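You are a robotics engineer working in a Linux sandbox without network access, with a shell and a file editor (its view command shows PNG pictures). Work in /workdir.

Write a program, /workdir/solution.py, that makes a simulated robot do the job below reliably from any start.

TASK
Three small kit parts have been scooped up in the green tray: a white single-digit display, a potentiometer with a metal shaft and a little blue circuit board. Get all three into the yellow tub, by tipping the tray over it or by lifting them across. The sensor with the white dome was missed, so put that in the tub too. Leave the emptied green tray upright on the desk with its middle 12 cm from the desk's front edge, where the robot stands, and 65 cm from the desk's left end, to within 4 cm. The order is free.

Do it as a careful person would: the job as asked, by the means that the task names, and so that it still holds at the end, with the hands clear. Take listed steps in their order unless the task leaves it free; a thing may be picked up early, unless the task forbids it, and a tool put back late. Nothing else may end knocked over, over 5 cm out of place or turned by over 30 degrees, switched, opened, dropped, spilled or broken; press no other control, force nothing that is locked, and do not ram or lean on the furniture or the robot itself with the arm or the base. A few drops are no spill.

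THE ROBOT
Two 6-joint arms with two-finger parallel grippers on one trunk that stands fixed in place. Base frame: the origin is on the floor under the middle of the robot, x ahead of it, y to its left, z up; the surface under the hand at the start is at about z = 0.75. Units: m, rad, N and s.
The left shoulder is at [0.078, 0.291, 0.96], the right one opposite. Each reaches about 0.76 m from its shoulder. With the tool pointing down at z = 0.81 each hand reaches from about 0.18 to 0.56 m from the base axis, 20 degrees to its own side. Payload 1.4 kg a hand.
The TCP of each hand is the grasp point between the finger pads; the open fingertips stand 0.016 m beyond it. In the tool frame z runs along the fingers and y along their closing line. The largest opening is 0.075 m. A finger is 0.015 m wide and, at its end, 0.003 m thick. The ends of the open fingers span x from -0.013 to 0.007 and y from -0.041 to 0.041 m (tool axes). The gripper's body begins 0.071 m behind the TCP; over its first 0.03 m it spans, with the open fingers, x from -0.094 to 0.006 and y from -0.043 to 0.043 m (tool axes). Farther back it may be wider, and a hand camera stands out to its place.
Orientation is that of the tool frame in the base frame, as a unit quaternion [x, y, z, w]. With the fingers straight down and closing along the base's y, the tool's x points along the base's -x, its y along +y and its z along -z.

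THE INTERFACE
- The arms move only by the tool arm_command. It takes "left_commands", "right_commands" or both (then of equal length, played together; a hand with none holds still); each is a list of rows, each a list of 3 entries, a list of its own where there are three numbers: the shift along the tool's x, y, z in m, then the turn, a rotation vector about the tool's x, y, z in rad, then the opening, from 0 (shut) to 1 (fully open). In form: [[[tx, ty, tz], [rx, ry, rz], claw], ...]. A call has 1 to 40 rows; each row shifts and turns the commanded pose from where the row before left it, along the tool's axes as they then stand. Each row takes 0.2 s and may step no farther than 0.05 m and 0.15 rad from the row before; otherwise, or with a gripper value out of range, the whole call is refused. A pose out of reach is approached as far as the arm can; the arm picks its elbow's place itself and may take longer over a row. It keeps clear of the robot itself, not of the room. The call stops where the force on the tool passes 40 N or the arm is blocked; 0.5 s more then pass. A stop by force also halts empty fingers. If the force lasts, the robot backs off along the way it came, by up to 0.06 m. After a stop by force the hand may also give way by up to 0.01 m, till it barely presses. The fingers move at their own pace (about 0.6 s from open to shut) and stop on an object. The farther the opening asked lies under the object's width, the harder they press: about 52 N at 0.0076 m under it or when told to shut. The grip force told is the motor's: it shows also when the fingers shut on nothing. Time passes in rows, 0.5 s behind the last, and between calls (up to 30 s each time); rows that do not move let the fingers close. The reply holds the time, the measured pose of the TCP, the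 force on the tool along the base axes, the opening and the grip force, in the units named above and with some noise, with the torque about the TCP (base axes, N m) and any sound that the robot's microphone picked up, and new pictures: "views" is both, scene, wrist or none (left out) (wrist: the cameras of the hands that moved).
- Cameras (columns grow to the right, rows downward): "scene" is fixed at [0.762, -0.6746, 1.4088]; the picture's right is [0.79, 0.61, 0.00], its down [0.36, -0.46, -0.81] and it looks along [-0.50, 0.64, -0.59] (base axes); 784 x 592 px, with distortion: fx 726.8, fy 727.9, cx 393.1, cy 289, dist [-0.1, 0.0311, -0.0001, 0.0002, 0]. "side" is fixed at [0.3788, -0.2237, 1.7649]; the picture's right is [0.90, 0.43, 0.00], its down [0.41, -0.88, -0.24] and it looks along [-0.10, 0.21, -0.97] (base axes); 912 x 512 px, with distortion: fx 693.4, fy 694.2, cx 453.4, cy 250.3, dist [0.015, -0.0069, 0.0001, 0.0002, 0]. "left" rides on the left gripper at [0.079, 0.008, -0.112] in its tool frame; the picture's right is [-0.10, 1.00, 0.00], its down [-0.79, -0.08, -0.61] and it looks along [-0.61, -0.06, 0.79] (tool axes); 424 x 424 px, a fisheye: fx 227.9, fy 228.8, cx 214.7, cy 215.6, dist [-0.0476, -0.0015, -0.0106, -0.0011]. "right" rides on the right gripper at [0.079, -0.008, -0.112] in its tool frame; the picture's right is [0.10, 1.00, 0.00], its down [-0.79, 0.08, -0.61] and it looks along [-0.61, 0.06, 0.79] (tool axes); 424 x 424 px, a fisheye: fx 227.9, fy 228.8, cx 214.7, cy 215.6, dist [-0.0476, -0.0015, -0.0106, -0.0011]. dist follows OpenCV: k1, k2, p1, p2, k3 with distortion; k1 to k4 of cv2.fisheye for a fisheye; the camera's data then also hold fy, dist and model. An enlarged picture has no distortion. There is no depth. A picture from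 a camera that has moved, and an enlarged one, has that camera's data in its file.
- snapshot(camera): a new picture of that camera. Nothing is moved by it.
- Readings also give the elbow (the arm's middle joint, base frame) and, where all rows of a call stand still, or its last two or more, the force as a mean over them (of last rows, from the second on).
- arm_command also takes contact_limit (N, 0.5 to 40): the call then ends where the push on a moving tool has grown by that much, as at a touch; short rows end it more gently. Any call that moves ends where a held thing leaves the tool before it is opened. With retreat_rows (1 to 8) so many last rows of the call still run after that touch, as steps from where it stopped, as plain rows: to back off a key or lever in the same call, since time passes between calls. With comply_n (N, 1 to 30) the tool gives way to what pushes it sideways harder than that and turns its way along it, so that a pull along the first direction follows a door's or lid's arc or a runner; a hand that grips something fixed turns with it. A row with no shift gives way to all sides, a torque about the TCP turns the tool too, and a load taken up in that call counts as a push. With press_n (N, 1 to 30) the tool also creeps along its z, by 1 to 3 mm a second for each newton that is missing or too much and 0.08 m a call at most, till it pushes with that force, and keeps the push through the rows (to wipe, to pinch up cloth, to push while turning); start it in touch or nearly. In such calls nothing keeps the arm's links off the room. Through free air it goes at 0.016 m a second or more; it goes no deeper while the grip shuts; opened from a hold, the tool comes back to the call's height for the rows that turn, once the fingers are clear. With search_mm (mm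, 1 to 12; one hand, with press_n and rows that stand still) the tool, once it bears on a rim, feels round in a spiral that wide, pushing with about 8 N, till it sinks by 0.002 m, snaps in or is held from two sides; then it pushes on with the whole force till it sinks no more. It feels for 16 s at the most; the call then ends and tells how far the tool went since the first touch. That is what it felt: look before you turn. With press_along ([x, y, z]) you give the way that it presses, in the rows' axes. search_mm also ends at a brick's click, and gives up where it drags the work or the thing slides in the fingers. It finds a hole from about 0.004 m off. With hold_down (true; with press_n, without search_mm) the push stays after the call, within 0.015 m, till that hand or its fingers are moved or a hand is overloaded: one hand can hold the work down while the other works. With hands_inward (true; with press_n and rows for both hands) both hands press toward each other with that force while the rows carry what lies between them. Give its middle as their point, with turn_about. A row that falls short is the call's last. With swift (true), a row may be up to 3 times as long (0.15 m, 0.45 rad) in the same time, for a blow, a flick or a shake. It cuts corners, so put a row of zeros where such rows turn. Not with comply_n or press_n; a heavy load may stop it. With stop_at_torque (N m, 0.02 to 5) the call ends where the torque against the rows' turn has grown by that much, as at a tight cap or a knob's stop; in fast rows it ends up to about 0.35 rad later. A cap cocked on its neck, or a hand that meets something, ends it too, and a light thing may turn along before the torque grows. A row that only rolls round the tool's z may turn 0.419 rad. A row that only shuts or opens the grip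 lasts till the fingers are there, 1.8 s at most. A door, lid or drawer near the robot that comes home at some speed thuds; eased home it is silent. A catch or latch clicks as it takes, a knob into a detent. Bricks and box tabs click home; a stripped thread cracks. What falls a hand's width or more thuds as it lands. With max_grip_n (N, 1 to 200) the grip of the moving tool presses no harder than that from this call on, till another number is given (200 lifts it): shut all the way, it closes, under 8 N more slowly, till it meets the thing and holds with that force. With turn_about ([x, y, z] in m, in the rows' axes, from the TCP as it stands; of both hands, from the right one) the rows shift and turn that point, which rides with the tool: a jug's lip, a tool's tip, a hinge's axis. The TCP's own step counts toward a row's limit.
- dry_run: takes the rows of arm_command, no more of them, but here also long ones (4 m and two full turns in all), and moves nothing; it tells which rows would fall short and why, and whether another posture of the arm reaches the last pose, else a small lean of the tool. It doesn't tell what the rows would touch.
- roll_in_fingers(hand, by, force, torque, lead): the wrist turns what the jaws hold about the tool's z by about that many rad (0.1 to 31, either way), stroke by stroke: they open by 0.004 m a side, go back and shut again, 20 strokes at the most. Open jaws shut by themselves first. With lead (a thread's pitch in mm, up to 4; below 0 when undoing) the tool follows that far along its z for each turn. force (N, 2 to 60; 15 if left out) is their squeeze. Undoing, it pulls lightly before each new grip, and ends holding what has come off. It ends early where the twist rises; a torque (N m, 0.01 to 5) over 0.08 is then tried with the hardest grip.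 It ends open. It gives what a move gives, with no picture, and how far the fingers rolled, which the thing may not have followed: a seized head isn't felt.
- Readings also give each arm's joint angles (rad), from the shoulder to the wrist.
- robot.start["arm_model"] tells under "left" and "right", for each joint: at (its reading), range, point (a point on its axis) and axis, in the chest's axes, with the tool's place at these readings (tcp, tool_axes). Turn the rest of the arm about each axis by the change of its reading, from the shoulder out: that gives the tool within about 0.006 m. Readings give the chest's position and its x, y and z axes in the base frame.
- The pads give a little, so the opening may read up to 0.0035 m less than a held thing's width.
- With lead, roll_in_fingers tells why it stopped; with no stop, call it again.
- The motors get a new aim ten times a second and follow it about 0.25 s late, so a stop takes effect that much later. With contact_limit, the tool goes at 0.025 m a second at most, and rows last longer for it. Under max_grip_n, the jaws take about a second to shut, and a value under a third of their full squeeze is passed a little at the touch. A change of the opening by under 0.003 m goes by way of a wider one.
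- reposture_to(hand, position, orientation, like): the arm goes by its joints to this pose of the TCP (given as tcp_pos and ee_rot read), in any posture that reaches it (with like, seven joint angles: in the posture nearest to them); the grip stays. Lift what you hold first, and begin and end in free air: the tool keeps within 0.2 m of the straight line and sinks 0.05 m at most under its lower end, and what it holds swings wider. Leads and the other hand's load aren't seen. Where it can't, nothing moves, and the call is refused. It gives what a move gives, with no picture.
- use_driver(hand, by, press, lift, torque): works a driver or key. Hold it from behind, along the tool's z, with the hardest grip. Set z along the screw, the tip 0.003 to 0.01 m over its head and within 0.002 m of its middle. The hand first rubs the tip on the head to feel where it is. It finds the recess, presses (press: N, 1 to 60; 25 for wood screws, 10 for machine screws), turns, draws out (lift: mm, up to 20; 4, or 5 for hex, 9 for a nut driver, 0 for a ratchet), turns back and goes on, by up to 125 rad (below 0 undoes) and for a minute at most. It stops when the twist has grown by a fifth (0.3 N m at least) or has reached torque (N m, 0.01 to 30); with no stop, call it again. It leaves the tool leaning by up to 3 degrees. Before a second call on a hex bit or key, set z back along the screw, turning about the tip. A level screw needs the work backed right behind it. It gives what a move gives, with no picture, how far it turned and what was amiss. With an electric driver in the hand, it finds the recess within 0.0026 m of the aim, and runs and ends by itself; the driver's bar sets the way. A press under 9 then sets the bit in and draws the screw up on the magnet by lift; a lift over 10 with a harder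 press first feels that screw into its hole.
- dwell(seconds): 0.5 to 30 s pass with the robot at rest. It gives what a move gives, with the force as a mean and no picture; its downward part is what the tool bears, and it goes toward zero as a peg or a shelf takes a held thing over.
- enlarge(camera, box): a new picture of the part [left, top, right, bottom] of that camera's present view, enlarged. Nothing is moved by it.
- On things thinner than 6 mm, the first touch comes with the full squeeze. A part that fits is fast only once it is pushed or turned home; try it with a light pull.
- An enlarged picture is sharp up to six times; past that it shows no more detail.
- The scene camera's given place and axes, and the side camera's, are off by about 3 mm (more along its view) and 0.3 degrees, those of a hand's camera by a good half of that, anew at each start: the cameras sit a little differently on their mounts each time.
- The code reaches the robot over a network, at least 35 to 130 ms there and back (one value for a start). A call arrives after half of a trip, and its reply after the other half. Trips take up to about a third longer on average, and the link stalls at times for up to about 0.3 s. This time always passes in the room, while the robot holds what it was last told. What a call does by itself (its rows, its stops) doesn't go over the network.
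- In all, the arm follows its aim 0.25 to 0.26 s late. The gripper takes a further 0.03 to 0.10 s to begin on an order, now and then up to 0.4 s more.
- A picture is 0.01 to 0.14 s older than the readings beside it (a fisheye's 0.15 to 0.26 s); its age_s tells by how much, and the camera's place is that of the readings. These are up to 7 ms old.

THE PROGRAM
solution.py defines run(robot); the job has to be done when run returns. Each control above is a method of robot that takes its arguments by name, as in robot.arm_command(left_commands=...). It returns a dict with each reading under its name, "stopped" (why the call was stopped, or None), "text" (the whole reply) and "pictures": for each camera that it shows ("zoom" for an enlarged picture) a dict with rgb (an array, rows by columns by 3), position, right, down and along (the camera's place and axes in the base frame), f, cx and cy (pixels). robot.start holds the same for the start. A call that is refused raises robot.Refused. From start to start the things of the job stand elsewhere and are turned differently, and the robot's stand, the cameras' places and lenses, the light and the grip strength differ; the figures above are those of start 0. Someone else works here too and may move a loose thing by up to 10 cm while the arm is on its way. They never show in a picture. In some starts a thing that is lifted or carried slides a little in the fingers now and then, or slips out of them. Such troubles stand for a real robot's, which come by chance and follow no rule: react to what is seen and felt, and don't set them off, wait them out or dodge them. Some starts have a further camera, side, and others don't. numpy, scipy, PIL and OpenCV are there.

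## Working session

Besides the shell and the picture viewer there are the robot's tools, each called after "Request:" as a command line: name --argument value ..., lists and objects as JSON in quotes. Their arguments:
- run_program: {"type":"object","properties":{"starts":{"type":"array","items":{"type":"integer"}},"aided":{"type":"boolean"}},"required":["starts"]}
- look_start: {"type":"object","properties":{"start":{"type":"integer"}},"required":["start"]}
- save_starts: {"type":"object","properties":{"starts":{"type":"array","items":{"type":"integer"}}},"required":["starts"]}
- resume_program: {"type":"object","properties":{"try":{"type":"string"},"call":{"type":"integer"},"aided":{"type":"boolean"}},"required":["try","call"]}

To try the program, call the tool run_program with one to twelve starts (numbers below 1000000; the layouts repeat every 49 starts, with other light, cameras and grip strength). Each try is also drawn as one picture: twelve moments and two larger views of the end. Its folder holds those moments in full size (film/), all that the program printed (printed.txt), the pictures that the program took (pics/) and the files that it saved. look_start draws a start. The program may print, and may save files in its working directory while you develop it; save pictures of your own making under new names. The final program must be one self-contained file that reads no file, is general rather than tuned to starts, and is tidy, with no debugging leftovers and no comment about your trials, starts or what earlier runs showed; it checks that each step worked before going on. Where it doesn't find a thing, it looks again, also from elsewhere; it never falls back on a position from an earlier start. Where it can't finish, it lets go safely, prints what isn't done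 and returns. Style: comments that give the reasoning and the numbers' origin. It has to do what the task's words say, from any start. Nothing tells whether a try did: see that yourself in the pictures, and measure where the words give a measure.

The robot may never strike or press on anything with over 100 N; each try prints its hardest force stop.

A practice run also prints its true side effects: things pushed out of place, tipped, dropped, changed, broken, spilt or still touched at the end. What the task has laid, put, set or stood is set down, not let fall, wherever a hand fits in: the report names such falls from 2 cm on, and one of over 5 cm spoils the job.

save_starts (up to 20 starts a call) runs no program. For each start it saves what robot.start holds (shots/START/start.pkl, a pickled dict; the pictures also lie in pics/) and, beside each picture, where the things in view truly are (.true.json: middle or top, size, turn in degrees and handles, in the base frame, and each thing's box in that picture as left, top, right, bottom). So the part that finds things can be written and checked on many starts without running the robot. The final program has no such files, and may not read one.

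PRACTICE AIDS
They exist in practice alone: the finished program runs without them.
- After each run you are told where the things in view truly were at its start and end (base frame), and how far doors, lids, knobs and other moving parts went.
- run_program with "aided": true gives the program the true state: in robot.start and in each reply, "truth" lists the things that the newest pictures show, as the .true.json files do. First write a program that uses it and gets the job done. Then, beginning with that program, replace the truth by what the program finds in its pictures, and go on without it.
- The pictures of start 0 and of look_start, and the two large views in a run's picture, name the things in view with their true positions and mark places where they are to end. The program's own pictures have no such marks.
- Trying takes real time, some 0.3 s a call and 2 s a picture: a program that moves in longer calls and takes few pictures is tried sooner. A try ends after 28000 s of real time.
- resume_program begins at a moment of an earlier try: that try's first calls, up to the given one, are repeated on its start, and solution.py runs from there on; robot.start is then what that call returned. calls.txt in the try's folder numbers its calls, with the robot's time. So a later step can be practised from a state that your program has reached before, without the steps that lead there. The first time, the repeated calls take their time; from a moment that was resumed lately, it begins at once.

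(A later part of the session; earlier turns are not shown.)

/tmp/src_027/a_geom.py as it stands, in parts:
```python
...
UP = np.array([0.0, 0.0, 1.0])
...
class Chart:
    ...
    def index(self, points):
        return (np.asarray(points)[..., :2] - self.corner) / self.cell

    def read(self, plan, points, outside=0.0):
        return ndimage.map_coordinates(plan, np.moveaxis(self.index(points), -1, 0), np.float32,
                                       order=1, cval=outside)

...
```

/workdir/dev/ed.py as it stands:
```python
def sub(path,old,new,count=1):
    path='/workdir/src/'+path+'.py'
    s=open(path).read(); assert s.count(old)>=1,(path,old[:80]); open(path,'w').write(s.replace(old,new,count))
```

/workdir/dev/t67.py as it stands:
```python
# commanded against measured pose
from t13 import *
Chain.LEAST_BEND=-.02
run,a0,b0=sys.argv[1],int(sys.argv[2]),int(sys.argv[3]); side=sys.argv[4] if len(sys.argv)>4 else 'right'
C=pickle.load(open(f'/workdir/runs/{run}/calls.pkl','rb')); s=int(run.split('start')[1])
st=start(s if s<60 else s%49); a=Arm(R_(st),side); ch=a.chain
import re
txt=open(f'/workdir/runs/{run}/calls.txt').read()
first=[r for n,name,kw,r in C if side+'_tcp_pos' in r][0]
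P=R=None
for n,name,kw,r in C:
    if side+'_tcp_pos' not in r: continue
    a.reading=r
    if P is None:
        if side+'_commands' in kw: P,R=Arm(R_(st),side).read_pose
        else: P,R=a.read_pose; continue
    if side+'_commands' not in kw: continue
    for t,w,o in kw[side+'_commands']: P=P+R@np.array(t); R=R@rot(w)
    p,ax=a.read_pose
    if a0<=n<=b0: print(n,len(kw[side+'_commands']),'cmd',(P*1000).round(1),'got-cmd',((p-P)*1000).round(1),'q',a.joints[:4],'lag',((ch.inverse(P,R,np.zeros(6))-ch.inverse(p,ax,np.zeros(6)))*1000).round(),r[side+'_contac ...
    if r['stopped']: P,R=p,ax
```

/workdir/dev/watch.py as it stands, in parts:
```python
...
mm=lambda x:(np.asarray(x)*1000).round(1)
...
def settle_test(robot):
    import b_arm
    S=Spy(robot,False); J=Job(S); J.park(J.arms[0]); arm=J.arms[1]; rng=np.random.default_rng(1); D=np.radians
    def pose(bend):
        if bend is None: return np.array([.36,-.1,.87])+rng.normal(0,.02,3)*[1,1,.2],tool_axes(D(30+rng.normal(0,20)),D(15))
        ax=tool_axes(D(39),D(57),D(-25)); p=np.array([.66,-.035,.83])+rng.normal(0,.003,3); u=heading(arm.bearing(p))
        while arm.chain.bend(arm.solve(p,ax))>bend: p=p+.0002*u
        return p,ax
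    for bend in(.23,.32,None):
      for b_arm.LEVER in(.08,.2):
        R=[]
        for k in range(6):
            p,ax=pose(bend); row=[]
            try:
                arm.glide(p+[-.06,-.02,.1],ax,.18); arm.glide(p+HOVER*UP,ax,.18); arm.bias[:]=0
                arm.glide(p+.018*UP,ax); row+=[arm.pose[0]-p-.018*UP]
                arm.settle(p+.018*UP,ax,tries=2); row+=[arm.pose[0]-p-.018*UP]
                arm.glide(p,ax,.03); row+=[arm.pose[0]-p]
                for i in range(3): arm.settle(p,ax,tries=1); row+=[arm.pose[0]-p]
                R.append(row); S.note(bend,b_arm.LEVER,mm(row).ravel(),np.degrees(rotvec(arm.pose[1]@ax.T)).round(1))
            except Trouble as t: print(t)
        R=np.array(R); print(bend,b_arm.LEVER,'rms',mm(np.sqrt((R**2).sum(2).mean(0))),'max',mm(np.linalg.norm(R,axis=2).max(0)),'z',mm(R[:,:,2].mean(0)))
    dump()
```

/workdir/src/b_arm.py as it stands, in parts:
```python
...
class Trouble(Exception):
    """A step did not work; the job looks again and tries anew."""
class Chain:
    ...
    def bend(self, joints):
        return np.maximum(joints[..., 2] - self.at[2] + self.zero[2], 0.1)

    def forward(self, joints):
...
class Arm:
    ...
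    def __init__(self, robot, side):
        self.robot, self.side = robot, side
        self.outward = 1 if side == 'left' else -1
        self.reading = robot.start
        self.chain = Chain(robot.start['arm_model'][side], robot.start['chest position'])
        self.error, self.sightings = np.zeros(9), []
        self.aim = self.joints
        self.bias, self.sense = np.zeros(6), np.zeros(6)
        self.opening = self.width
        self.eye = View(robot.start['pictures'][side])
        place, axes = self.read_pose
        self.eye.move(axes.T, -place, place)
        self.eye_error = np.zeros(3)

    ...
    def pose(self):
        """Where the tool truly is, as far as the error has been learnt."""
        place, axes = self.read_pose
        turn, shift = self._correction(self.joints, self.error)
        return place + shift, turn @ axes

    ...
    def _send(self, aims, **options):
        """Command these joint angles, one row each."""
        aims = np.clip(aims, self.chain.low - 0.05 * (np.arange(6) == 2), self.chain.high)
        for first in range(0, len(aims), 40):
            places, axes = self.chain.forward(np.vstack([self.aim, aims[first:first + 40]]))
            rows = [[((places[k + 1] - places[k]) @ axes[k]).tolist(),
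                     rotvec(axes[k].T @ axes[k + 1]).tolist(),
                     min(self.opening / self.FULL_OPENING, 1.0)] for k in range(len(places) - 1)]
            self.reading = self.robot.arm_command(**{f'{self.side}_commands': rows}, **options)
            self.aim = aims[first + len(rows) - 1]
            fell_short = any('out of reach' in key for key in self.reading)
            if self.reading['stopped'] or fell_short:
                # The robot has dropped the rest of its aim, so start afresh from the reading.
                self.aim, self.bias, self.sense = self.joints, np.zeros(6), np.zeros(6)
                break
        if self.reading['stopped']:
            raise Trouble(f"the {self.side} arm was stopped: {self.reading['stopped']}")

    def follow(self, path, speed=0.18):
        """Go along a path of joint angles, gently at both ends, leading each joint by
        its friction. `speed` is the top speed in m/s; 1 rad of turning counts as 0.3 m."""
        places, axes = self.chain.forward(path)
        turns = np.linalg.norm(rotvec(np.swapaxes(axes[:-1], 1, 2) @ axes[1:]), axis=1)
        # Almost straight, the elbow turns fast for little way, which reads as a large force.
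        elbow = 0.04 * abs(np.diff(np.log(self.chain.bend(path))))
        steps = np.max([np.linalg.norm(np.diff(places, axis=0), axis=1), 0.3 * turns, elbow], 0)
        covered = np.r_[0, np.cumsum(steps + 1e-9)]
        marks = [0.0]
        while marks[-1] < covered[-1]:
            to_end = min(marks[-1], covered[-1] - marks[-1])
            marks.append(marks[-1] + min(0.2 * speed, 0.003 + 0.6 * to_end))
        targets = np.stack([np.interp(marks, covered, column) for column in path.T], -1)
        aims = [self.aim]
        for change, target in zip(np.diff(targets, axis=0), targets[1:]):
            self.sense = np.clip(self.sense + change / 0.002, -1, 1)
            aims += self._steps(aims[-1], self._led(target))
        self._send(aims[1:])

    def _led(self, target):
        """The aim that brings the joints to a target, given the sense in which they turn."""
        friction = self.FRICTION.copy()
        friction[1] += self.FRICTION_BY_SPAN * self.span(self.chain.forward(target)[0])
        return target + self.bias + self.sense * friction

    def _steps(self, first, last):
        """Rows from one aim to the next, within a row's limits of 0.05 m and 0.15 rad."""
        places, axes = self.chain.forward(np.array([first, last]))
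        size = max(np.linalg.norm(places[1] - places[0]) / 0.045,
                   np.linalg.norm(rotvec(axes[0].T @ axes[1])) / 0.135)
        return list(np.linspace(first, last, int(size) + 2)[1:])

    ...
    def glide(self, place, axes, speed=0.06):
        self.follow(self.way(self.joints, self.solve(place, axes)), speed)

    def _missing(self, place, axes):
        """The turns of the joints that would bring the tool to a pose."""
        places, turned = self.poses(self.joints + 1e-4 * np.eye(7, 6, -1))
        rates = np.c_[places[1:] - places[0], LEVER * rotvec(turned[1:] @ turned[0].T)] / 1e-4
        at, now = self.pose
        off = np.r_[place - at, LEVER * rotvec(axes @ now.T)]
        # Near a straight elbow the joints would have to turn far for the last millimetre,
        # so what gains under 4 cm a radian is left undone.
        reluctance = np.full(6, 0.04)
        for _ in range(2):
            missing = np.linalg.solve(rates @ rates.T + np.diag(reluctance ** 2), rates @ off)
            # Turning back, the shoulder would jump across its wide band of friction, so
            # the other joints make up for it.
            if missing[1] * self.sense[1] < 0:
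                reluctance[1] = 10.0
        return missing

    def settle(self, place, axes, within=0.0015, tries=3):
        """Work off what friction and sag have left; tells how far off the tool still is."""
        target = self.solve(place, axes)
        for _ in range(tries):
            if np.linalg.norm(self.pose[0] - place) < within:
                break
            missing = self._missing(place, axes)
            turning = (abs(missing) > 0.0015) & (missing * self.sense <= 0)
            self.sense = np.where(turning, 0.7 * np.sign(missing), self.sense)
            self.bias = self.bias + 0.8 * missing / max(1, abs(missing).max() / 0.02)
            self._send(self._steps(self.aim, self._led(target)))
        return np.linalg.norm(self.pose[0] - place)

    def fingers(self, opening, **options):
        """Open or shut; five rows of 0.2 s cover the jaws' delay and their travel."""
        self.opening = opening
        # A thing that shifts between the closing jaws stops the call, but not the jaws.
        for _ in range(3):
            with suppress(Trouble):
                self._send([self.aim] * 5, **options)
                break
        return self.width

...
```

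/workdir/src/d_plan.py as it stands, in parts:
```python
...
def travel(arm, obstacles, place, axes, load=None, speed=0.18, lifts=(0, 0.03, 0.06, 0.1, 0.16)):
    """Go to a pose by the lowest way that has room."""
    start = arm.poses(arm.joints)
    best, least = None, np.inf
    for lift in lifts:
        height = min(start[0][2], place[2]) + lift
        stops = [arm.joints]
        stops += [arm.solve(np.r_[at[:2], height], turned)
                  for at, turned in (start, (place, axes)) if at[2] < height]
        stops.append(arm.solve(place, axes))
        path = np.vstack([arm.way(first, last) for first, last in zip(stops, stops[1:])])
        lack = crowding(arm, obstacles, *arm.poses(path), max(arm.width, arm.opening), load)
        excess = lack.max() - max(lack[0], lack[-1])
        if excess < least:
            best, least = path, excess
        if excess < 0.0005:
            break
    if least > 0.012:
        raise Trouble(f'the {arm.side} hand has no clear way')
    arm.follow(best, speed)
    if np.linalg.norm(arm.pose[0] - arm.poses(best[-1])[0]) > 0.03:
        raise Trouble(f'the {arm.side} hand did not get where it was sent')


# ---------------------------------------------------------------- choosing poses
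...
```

```bash
cd /workdir/dev; sed -i "s/,\[k for k in r if 'reach' in k\])/,*[k for k in r if 'reach' in k],'model',((ch.forward(a.joints)[0]-p)*1000).round(1))/" t67.py; python t67.py 029_start987 104 136 | cut -c1-190;  python t67.py 029_start1003 2 20 | cut -c1-190
```

```text
104 1 cmd [708.4 -21.  814.9] got-cmd [ 2.7  3.1 24.1] q [0.386 1.332 0.56  0.262] lag [ -1.  49. -30.  18.   5.  -2.] [-8.7, -2.5, 0.4] model [-0.   0.3 -0.1]
105 9 cmd [648.9 -37.4 930. ] got-cmd [ 4.9  0.9 19.4] q [0.394 0.82  1.119 0.185] lag [ 2. 21.  5. 20.  4.  4.] [8.5, 2.9, 1.7] model [0.1 0.  0.7]
106 9 cmd [707.  -21.  851.8] got-cmd [ 5.5  5.3 41.4] q [0.387 1.26  0.517 0.335] lag [ -5.  90. -77.  70.  -4.  -6.] [-12.7, -4.5, 1.2] model [ 0.3 -0.4  0.7]
107 7 cmd [709.3 -18.3 836.6] got-cmd [ 4.1  3.2 29.6] q [0.387 1.295 0.55  0.278] lag [ -2.  56. -33.  29.  -1.  -5.] [-10.5, -3.9, 0.3] model [ 0.3 -0.7 -0.4]
108 1 cmd [702.5 -22.6 815.4] got-cmd [ 6.1  4.6 33.5] q [0.387 1.311 0.559 0.295] lag [ -2.  53. -15.  20.   2.  -0.] [-14.7, -4.8, 1.5] model [-0.1 -0.5 -1.1]
109 1 cmd [705.2 -20.9 817.7] got-cmd [ 5.8  4.1 29.7] q [0.387 1.325 0.541 0.284] lag [ -2.  48. -17.  24.  -0.   1.] [8.2, 3.2, 0.1] model [ 0.6 -0.5  0.4]
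110 5 cmd [701.9 -19.7 795.9] got-cmd [ 6.1  2.9 27.9] q [0.389 1.342 0.593 0.23 ] lag [ -2.  47. -17.  19.  -5.  -2.] [-5.9, -2.7, 1.2] model [ 0.   0.3 -0.3]
111 1 cmd [703.7 -19.9 801.9] got-cmd [ 6.   4.  31.3] q [0.389 1.34  0.562 0.255] lag [ -3.  49. -10.  13.  -6.  -3.] [-15.3, -6.0, 1.9] model [0.2 0.2 0.5]
112 1 cmd [702.1 -23.2 794.2] got-cmd [ 7.4  5.5 31.9] q [0.387 1.353 0.562 0.251] lag [-4. 44. -2. 17. -3. -4.] [9.5, 3.8, -0.3] model [ 0.   0.3 -0.6]
113 1 cmd [703.7 -22.3 799.1] got-cmd [ 5.   4.7 25.9] q [0.387 1.351 0.564 0.255] lag [ -4.  42. -13.  17.  -5.  -6.] [10.3, 4.5, -0.8] model [ 0.2 -0.2  0.3]
114 9 cmd [646.3 -37.8 920.3] got-cmd [ 3.6  0.8 15.5] q [0.396 0.833 1.134 0.188] lag [ 1. 21. -3. 21.  2.  6.] [9.4, 4.0, 0.6] model [ 0.2  0.  -1. ]
115 8 cmd [704.  -21.6 841.4] got-cmd [ 6.8  5.5 42.4] q [0.389 1.272 0.518 0.34 ] lag [ -4.  84. -61.  62.  -3.  -8.] [-15.7, -6.4, 0.5] model [-0.3  0.6  0.3]
116 6 cmd [709.1 -17.6 838.3] got-cmd [ 4.2  3.  31.1] q [0.389 1.292 0.543 0.286] lag [ -2.  59. -35.  30.  -1.  -4.] [6.5, 2.4, 0.1] model [-0.   0.2  0.1]
117 1 cmd [702.  -20.6 817.5] got-cmd [ 5.3  3.1 31.2] q [0.387 1.307 0.56  0.298] lag [ -1.  55. -24.  22.   2.  -3.] [-10.3, -3.9, 0.3] model [ 0.7 -0.6  0.8]
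118 1 cmd [705.9 -19.4 821.4] got-cmd [ 3.8  1.6 29.4] q [0.389 1.309 0.559 0.288] lag [ -1.  61. -38.  21.  -2.   1.] [-14.0, -5.6, 2.2] model [-0.   0.1 -0.5]
119 5 cmd [704.7 -17.1 804.4] got-cmd [ 6.   2.1 29.9] q [0.391 1.333 0.579 0.234] lag [ -0.  52. -21.  19.  -2.   5.] [-11.9, -4.2, 0.9] model [0.  0.5 0.7]
120 1 cmd [699.7 -19.7 795.1] got-cmd [ 9.6  2.8 32.1] q [0.387 1.349 0.565 0.25 ] lag [ 1. 42. -1. 23. -1.  1.] [9.9, 4.0, 0.2] model [ 0.4 -0.5 -0.1]
121 1 cmd [701.3 -18.6 800.6] got-cmd [ 4.4  2.4 16.5] q [0.391 1.36  0.569 0.257] lag [ -1.  28. -15.  23.   0.  -3.] [9.1, 4.4, -1.9] model [-0.3 -0.  -0.5]
122 1 cmd [703.  -18.5 805.7] got-cmd [ 4.9  2.2 21.8] q [0.389 1.354 0.543 0.278] lag [-0. 34. -8. 13.  0. -3.] [2.7, 1.8, -1.4] model [ 0.2 -0.3  0.6]
123 9 cmd [645.  -34.  923.6] got-cmd [ 0.8 -0.3 13.2] q [0.405 0.819 1.148 0.188] lag [  2.  29. -22.  25.   4.   4.] [10.5, 4.0, -0.5] model [0.1 0.7 0.7]
124 9 cmd [702.8 -17.7 845. ] got-cmd [ 3.2  3.3 33.4] q [0.396 1.253 0.569 0.323] lag [  -4.  103. -122.   87.   -7.   -3.] [-15.9, -6.2, -0.9] model [-0.2  0.2 -0.4]
125 5 cmd [708.  -15.4 837. ] got-cmd [ 4.7  3.4 32. ] q [0.394 1.283 0.571 0.258] lag [ -3.  66. -51.  46.  -7.  -5.] [-11.0, -4.1, -0.8] model [ 0.2  0.1 -0.4]
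126 1 cmd [700.7 -18.4 816.2] got-cmd [ 6.   3.6 31.1] q [0.393 1.311 0.559 0.295] lag [ -3.  53. -22.  25.  -6.  -3.] [-6.0, -1.1, 0.9] model [ 0.3 -0.3  0.4]
127 1 cmd [704.  -16.7 820.3] got-cmd [ 4.3  4.2 28.6] q [0.396 1.321 0.541 0.291] lag [ -5.  51. -25.  22.  -7.  -2.] [5.9, 2.0, 0.4] model [0.3 0.4 0.4]
128 5 cmd [701.6 -17.5 798.3] got-cmd [ 4.7  3.3 24.2] q [0.394 1.34  0.6   0.227] lag [ -2.  48. -32.  29.  -3.  -2.] [-8.5, -3.0, 0.8] model [ 0.1 -0.  -0.2]
129 1 cmd [704.  -18.2 805.5] got-cmd [ 6.5  4.7 31.5] q [0.393 1.339 0.56  0.25 ] lag [ -2.  49. -15.  23.   2.   6.] [-13.9, -5.7, 1.8] model [ 0.1 -0.2 -0.9]
130 1 cmd [699.9 -19.3 795.3] got-cmd [ 4.1  4.3 23.5] q [0.394 1.351 0.579 0.257] lag [ -3.  43. -22.  20.   2.   3.] [-7.5, -2.5, 0.9] model [ 0.2 -0.3 -0.4]
131 1 cmd [704.6 -17.9 805.4] got-cmd [ 4.7  3.9 22.8] q [0.393 1.356 0.546 0.26 ] lag [-2. 34. -8. 15.  2. -4.] [10.3, 4.4, -0.9] model [ 0.  -0.   0.4]
132 9 cmd [645.8 -31.  927.3] got-cmd [ 3.1 -0.5 14.8] q [0.407 0.827 1.119 0.199] lag [ 3. 20. -1. 13.  4.  8.] [12.5, 4.9, 1.2] model [-0.2  0.9  0.9]
133 8 cmd [703.  -14.9 848.5] got-cmd [ 6.3  4.1 38.3] q [0.398 1.271 0.517 0.337] lag [ -3.  87. -81.  75.  -3.   0.] [-13.5, -4.8, 1.5] model [-0.4  0.8 -1. ]
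134 6 cmd [708.  -15.  839.4] got-cmd [ 4.7  5.  33.5] q [0.396 1.283 0.557 0.267] lag [ -3.  65. -45.  45.   4.   1.] [-2.0, 0.2, 0.9] model [ 0.5 -0.6  0. ]
135 1 cmd [699.8 -18.3 817.1] got-cmd [ 4.7  5.2 25.6] q [0.398 1.318 0.557 0.3  ] lag [ -4.  44. -22.  29.   0.  -1.] [10.7, 5.3, -1.2] model [ 0.2 -0.2 -0. ]
136 1 cmd [702.7 -15.7 825.6] got-cmd [ 3.   5.  24.2] q [0.4   1.312 0.552 0.297] lag [ -6.  48. -31.  27.  -4.  -2.] [-15.6, -6.2, 1.2] model [-0.3  0.8 -0.2]
2 21 cmd [650.4 -27.1 924.9] got-cmd [-1.3 -4.   3.2] q [0.407 0.857 1.105 0.211] lag [ 5. 14. -9. -9. -1. -3.] [-7.0, -3.1, 0.8] model [-0.5  0.4 -0.1]
3 8 cmd [705.3 -13.6 861.4] got-cmd [-1.4  2.   2.6] q [0.4   1.316 0.476 0.384] lag [ -4.  23. -39.  22.  -3.  -4.] [-13.0, -5.1, 0.1] model [-0.2  0.4 -0. ]
4 4 cmd [709.6 -12.9 841. ] got-cmd [0.6 3.6 5.8] q [0.4   1.391 0.401 0.368] lag [ -4. -11.  39. -18.   0.  -4.] [3.7, 0.9, 0.4] model [0.2 0.3 0.7]
5 1 cmd [708.3 -14.5 841.1] got-cmd [-2.1  3.1 -5.5] q [0.4   1.379 0.454 0.353] lag [ -5.   2. -23.  19.  -2.  -4.] [10.6, 5.4, -1.7] model [-0.4  0.5  0. ]
6 1 cmd [709.8 -13.5 847. ] got-cmd [0.9 3.7 9.6] q [0.398 1.372 0.408 0.374] lag [-6. 13. -1.  7. -5. -2.] [-8.6, -1.9, 1.2] model [ 0.1 -0.2 -0. ]
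7 5 cmd [711.2 -13.4 826.9] got-cmd [1.1 2.1 8.9] q [0.396 1.403 0.426 0.332] lag [-3. 13. -1.  1. -2.  1.] [-6.5, -2.9, 2.5] model [-0.5  0.1 -0.9]
8 1 cmd [706.6 -10.2 821.6] got-cmd [ 0.5 -0.9  0.7] q [0.398 1.407 0.449 0.33 ] lag [  1.  12. -24.  16.  -1.   2.] [-8.3, -3.8, 1.6] model [ 0.2 -0.3  0.3]
9 1 cmd [710.   -9.4 830.5] got-cmd [-0.1 -0.2 -5.1] q [0.4   1.438 0.382 0.358] lag [ -1. -32.  51. -27.  -3.   2.] [8.1, 3.3, -2.4] model [-0.5  0.2 -0.4]
10 1 cmd [711.9 -12.8 834.8] got-cmd [-1.6  1.  -3.1] q [0.396 1.426 0.38  0.372] lag [-3. -7.  8. -9. -2.  1.] [-4.0, -1.8, 1.2] model [-0.2 -0.1 -0. ]
11 9 cmd [651.2 -27.2 953.3] got-cmd [ 2.2 -0.9 -6.7] q [0.408 0.859 1.04  0.255] lag [  4. -19.  14.  -5.   5.   4.] [8.6, 3.1, 1.3] model [ 0.1 -0.4 -0. ]
12 8 cmd [706.6 -12.3 876. ] got-cmd [-2.4  1.8  0.7] q [0.4   1.309 0.447 0.41 ] lag [ -4.  34. -67.  34.  -4.  -8.] [-11.9, -4.5, -0.9] model [ 0.1 -0.2 -0.2]
13 5 cmd [708.2  -9.6 841.3] got-cmd [-1.6  0.2  4.2] q [0.401 1.363 0.456 0.354] lag [  1.  10.  -0. -14.   9.  -3.] [-7.9, -3.7, 0.4] model [ 0.3 -0.5  0. ]
14 1 cmd [710.   -8.9 844.4] got-cmd [ 0.4 -0.9  3.1] q [0.401 1.37  0.445 0.342] lag [ 1.  7. -3. -1. -0. -3.] [-12.6, -4.3, 2.5] model [-0.  -0.3  0.1]
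15 1 cmd [707.   -7.2 844.3] got-cmd [-1.8 -2.1 -9.4] q [0.401 1.374 0.471 0.34 ] lag [  1.   3. -34.  17.  -2.  -1.] [7.7, 3.4, -1.1] model [ 0.1 -1.  -0.8]
16 2 cmd [709.6  -6.3 827.7] got-cmd [ 0.3 -0.3 -1.3] q [0.403 1.417 0.429 0.316] lag [ 1. -1. -5.  6.  1.  2.] [8.2, 3.6, -2.8] model [ 0.3 -0.4  0.3]
17 1 cmd [708.3  -8.4 828.7] got-cmd [-1.4 -0.5 -8.2] q [0.401 1.415 0.443 0.326] lag [ -1.  -5. -16.  11.  -1.   6.] [12.5, 5.5, -3.5] model [-0.1 -0.1 -0.2]
18 1 cmd [710.1  -9.2 833.9] got-cmd [0.1 1.7 4.2] q [0.401 1.405 0.41  0.346] lag [-2.  7. -3.  2.  0.  5.] [-5.2, -2.8, 0.3] model [ 0.5 -1.1 -0.3]
19 1 cmd [708.9 -10.4 825.5] got-cmd [0.3 1.2 2.9] q [0.401 1.415 0.417 0.342] lag [ -1.  -6.  21. -12.   1.  -2.] [4.8, 2.6, 0.0] model [-0.3  0.2  0.2]
20 9 cmd [650.2 -28.3 946.1] got-cmd [ 1.9 -2.  -7.8] q [0.405 0.859 1.068 0.234] lag [  5. -14.  -1.   7.   5.   8.] [7.9, 2.3, 0.9] model [ 0.4 -0.4  0.2]
```

```bash
cd /workdir/dev; python - <<'E'
from ed import sub
sub('b_arm','''        self.bias, self.sense = np.zeros(6), np.zeros(6)
        self.opening''','''        self.sense = np.zeros(6)
        self.opening''')
sub('b_arm','''self.aim, self.bias, self.sense = self.joints, np.zeros(6), np.zeros(6)''','''self.aim, self.sense = self.joints, np.zeros(6)''')
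sub('b_arm','''            aims += self._steps(aims[-1], self._led(target))
        self._send(aims[1:])

    def _led(self, target):
        """The aim that brings the joints to a target, given the sense in which they turn."""
        friction = self.FRICTION.copy()
        friction[1] += self.FRICTION_BY_SPAN * self.span(self.chain.forward(target)[0])
        return target + self.bias + self.sense * friction
''','''            aims += self._steps(aims[-1], target + self.sense * self._friction(target))
        self._send(aims[1:])

    def _friction(self, joints):
        span = self.span(self.chain.forward(joints)[0])
        return self.FRICTION + self.FRICTION_BY_SPAN * span * (np.arange(6) == 1)

    def anchor(self):
        """Rows are relative, so the record of the aim drifts. In free air the readings
        tell where it must be."""
        self.aim = self.joints + self.sense * self._friction(self.joints)
''')
s=open('/workdir/src/b_arm.py').read()
a=s.index('    def settle('); b=s.index('    def fingers(')
s=s[:a]+'''    def settle(self, place, axes, within=0.0015, tries=3):
        """Work off what friction has left; tells how far off the tool still is."""
        for _ in range(tries):
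            if np.linalg.norm(self.pose[0] - place) < within:
                break
            missing = self._missing(place, axes)
            # A joint that must turn back first has to cross its band of friction.
            turning = (abs(missing) > 0.0015) & (missing * self.sense <= 0)
            sense = np.where(turning, 0.7 * np.sign(missing), self.sense)
            step = 0.8 * missing + (sense - self.sense) * self._friction(self.joints)
            self.sense = sense
            self._send([self.aim + step / 2, self.aim + step])
        return np.linalg.norm(self.pose[0] - place)

'''+s[b:]
s=s.replace("        return missing\n","        return missing / max(1, abs(missing).max() / 0.03)\n")
open('/workdir/src/b_arm.py','w').write(s)
sub('d_plan','''        raise Trouble(f'the {arm.side} hand did not get where it was sent')
''','''        raise Trouble(f'the {arm.side} hand did not get where it was sent')
    arm.anchor()
''')
s=open('watch.py').read()
s=s.replace("arm.glide(p+[-.06,-.02,.1],ax,.18); arm.glide(p+HOVER*UP,ax,.18); arm.bias[:]=0","arm.glide(p+[-.06,-.02,.1],ax,.18); arm.anchor(); arm.glide(p+HOVER*UP,ax,.18); arm.anchor()")
s=s.replace("arm.settle(p+.018*UP,ax,tries=2); row+=[arm.pose[0]-p-.018*UP]","arm.anchor(); arm.settle(p+.018*UP,ax,tries=2); arm.anchor(); row+=[arm.pose[0]-p-.018*UP]")
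s=s.replace("for bend in(.23,.32,None):\n      for b_arm.LEVER in(.08,.2):","for bend in(.23,.30,.40):\n      for b_arm.LEVER in(.08,.2):").replace("mm(row).ravel(),","mm(row).ravel(),arm.chain.bend(arm.joints).round(2),")
open('watch.py','w').write(s)
E
```

```text
(no output)
```

Request:
run_program --starts '[1003,987]' --aided true

```text
start 1003: the program ran to its end; ended at 428 s after 299 calls; force stops 0; side effects: none; picture: runs/030_start1003/film.png
truly, at the start (base frame, m): motion sensor middle [0.719, -0.007, 0.764], turned -34.0 degrees; spent cell tub top [0.344, 0.012, 0.752], turned -16.0 degrees; motor driver board middle [0.537, 0.2, 0.76], turned -90.0 degrees; single-digit display middle [0.475, 0.197, 0.759], turned -90.0 degrees; potentiometer middle [0.506, 0.205, 0.762], turned -90.0 degrees; parts tray middle [0.493, 0.21, 0.763], turned 0.0 degrees; desk middle [0.75, -0.1, 0.375], turned -90.0 degrees; spent cell tub middle [0.344, 0.012, 0.775], turned -16.0 degrees; fan rig switch middle [0.599, -0.57, 0.779], slid to 0.0 (shut 0.0, open 0.008); remote right key middle [0.615, -0.27, 0.759], slid to -0.0 (shut 0.0, open 0.0); remote three key middle [0.611, -0.252, 0.759], slid to -0.0 (shut 0.0, open 0.0); remote six key middle [0.609, -0.242, 0.759], slid to -0.0 (shut 0.0, open 0.0); remote nine key middle [0.606, -0.232, 0.759], slid to -0.0 (shut 0.0, open 0.0); remote hash key middle [0.604, -0.223, 0.759], slid to -0.0 (shut 0.0, open 0.0); remote down key middle [0.624, -0.259, 0.759], slid to -0.0 (shut 0.0, open 0.0); remote two key middle [0.621, -0.25, 0.759], slid to -0.0 (shut 0.0, open 0.0)
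truly, at the end (base frame, m): motion sensor middle [0.719, -0.007, 0.764], turned -34.0 degrees; spent cell tub top [0.344, 0.012, 0.752], turned -16.0 degrees; motor driver board middle [0.537, 0.2, 0.76], turned -90.0 degrees; single-digit display middle [0.475, 0.197, 0.759], turned -90.0 degrees; potentiometer middle [0.506, 0.205, 0.762], turned -90.0 degrees; parts tray middle [0.493, 0.21, 0.763], turned 0.0 degrees; desk middle [0.75, -0.1, 0.375], turned -90.0 degrees; contact spring middle [0.771, -0.053, 0.761], slid to -0.0 (shut 0.0, open 0.008); black battery lead middle [0.737, -0.08, 0.755]; jumper wire middle [0.726, 0.054, 0.756], turned 0.0 degrees; red battery lead middle [0.74, -0.082, 0.755]; ultrasonic sensor middle [0.646, -0.059, 0.759], turned -105.0 degrees; sealed controller board pack middle [0.636, -0.01, 0.76], turned 0.0 degrees; contact spring middle [0.785, 0.006, 0.761], slid to -0.0 (shut 0.0, open 0.008); battery holder middle [0.785, -0.037, 0.76], turned 28.0 degrees; humidity sensor middle [0.748, -0.095, 0.755], turned 3.0 degrees
truly, parts that move: fan rig switch slides from 0 (shut) to 8 (open) mm: 0 at the start, 0 to 0 on the way, 0 at the end; remote right key slides from 0 (shut) to 0 (open) mm: -0 at the start, -0 to -0 on the way, -0 at the end; remote three key slides from 0 (shut) to 0 (open) mm: -0 at the start, -0 to -0 on the way, -0 at the end; remote six key slides from 0 (shut) to 0 (open) mm: -0 at the start, -0 to -0 on the way, -0 at the end; remote nine key slides from 0 (shut) to 0 (open) mm: -0 at the start, -0 to -0 on the way, -0 at the end; remote hash key slides from 0 (shut) to 0 (open) mm: -0 at the start, -0 to -0 on the way, -0 at the end; remote down key slides from 0 (shut) to 0 (open) mm: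 -0 at the start, -0 to -0 on the way, -0 at the end; remote two key slides from 0 (shut) to 0 (open) mm: -0 at the start, -0 to -0 on the way, -0 at the end
0.23 0.08 rms [ 8.3 17.5 14.6 10.9  6.7 10.1] max [11.3 40.3 30.3 18.8 11.6 18.3] z [ 7.  -5.5 -1.6  6.5 -2.4  2.8]
0.23 0.2 rms [ 7.2 12.4  8.6  7.8  6.7  5.6] max [ 9.7 22.8 17.7 12.2  8.9  8.1] z [ 6.  -6.2 -2.5 -2.5  0.6 -0.9]
0.3 0.08 rms [ 5.2  6.8 10.4  7.7  2.8  5. ] max [ 7.4  9.9 16.4 11.6  5.2  8.1] z [ 2.4  3.6 -5.2  3.4  0.1 -1.5]
0.3 0.2 rms [6.8 4.7 7.7 7.7 7.3 3.6] max [10.4  6.  13.8 16.9 12.2  6.1] z [5.7 3.8 0.  3.8 2.1 1.5]
0.4 0.08 rms [6.6 3.2 5.8 4.7 2.1 1.9] max [12.8  5.   8.3  8.9  3.4  2.8] z [ 0.1  0.  -1.6  2.3 -0.4 -0.4]
0.4 0.2 rms [4.2 1.9 5.4 2.9 2.4 1. ] max [7.5 2.9 8.1 5.1 3.6 1.2] z [-2.   0.2  1.3 -1.7  0.5  0.3]

start 987: the program crashed; ended at 55 s after 28 calls; force stops 6, the hardest at 40 N; side effects: none; picture: runs/030_start987/film.png
truly, at the start (base frame, m): motion sensor middle [0.719, -0.107, 0.764], turned -34.0 degrees; spent cell tub top [0.389, -0.068, 0.752], turned 174.0 degrees; motor driver board middle [0.537, 0.1, 0.76], turned -90.0 degrees; single-digit display middle [0.475, 0.097, 0.759], turned -90.0 degrees; potentiometer middle [0.506, 0.105, 0.762], turned -90.0 degrees; parts tray middle [0.492, 0.11, 0.763], turned 0.0 degrees; desk middle [0.75, -0.2, 0.375], turned -90.0 degrees; potentiometer shaft middle [0.518, 0.1, 0.762], turned to 0.0 degrees (shut 0.0, open 300.0); spent cell tub middle [0.389, -0.068, 0.775], turned 174.0 degrees; remote three key middle [0.611, -0.352, 0.759], slid to -0.0 (shut 0.0, open 0.0); remote six key middle [0.609, -0.342, 0.759], slid to -0.0 (shut 0.0, open 0.0); remote right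 key middle [0.615, -0.37, 0.759], slid to -0.0 (shut 0.0, open 0.0); remote nine key middle [0.606, -0.332, 0.759], slid to -0.0 (shut 0.0, open 0.0); remote hash key middle [0.604, -0.323, 0.759], slid to -0.0 (shut 0.0, open 0.0); remote down key middle [0.623, -0.359, 0.759], slid to -0.0 (shut 0.0, open 0.0); remote two key middle [0.621, -0.35, 0.759], slid to -0.0 (shut 0.0, open 0.0)
truly, at the end (base frame, m): motion sensor middle [0.719, -0.107, 0.764], turned -34.0 degrees; spent cell tub top [0.389, -0.068, 0.752], turned 174.0 degrees; motor driver board middle [0.537, 0.1, 0.76], turned -90.0 degrees; single-digit display middle [0.475, 0.097, 0.759], turned -90.0 degrees; potentiometer middle [0.506, 0.105, 0.762], turned -90.0 degrees; parts tray middle [0.492, 0.11, 0.763], turned 0.0 degrees; desk middle [0.75, -0.2, 0.375], turned -90.0 degrees; rainbow ribbon cable middle [0.667, -0.018, 0.766], turned 1.0 degrees; clear kit box middle [0.672, 0.001, 0.77], turned -7.0 degrees; jumper wire middle [0.638, -0.026, 0.755], turned 0.0 degrees; jumper wire middle [0.726, -0.046, 0.756], turned 0.0 degrees; jumper wire middle [0.725, -0.005, 0.755], turned 0.0 degrees; jumper wire middle [0.634, -0.029, 0.755], turned 0.0 degrees; zip bag of resistors middle [0.699, 0.021, 0.756], turned 0.0 degrees; jumper wire middle [0.625, -0.048, 0.755], turned 0.0 degrees; jumper wire middle [0.735, -0.006, 0.755], turned 0.0 degrees
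truly, parts that move: potentiometer shaft turns from 0 (shut) to 300 (open) degrees: 0 at the start, 0 to 0 on the way, 0 at the end; remote three key slides from 0 (shut) to 0 (open) mm: -0 at the start, -0 to -0 on the way, -0 at the end; remote six key slides from 0 (shut) to 0 (open) mm: -0 at the start, -0 to -0 on the way, -0 at the end; remote right key slides from 0 (shut) to 0 (open) mm: -0 at the start, -0 to -0 on the way, -0 at the end; remote nine key slides from 0 (shut) to 0 (open) mm: -0 at the start, -0 to -0 on the way, -0 at the end; remote hash key slides from 0 (shut) to 0 (open) mm: -0 at the start, -0 to -0 on the way, -0 at the end; remote down key slides from 0 (shut) to 0 (open) mm: -0 at the start, -0 to -0 on the way, -0 at the end; remote two key slides from 0 (shut) to 0 (open) mm: -0 at the start, -0 to -0 on the way, -0 at the end
the right arm was stopped: stopped in row 2 (right hand): the force on the tool passed its limit at 40 N (the readings are from after the stop); the commanded pose is now the measured one
the right arm was stopped: stopped in row 2 (right hand): the force on the tool passed its limit at 40 N (the readings are from after the stop); the commanded pose is now the measured one
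the right arm was stopped: stopped in row 2 (right hand): the force on the tool passed its limit at 40 N (the readings are from after the stop); the commanded pose is now the measured one
the right arm was stopped: stopped in row 2 (right hand): the force on the tool passed its limit at 40 N (the readings are from after the stop); the commanded pose is now the measured one
the right arm was stopped: stopped in row 2 (right hand): the force on the tool passed its limit at 40 N (the readings are from after the stop); the commanded pose is now the measured one
the right arm was stopped: stopped in row 3 (right hand): the force on the tool passed its limit at 40 N (the readings are from after the stop); the commanded pose is now the measured one
Traceback (most recent call last):
  File "solution.py", line 3, in run
    def run(robot): watch.settle_test(robot)
                    ~~~~~~~~~~~~~~~~~^^^^^^^
  File "/workdir/dev/watch.py", line 119, in settle_test
    R=np.array(R); print(bend,b_arm.LEVER,'rms',mm(np.sqrt((R**2).sum(2).mean(0))),'max',mm(np.linalg.norm(R,axis=2).max(0)),'z',mm(R[:,:,2].mean(0)))
                                                           ~~~~~~~~~~^^^
numpy.exceptions.AxisError: axis 2 is out of bounds for array of dimension 1
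```

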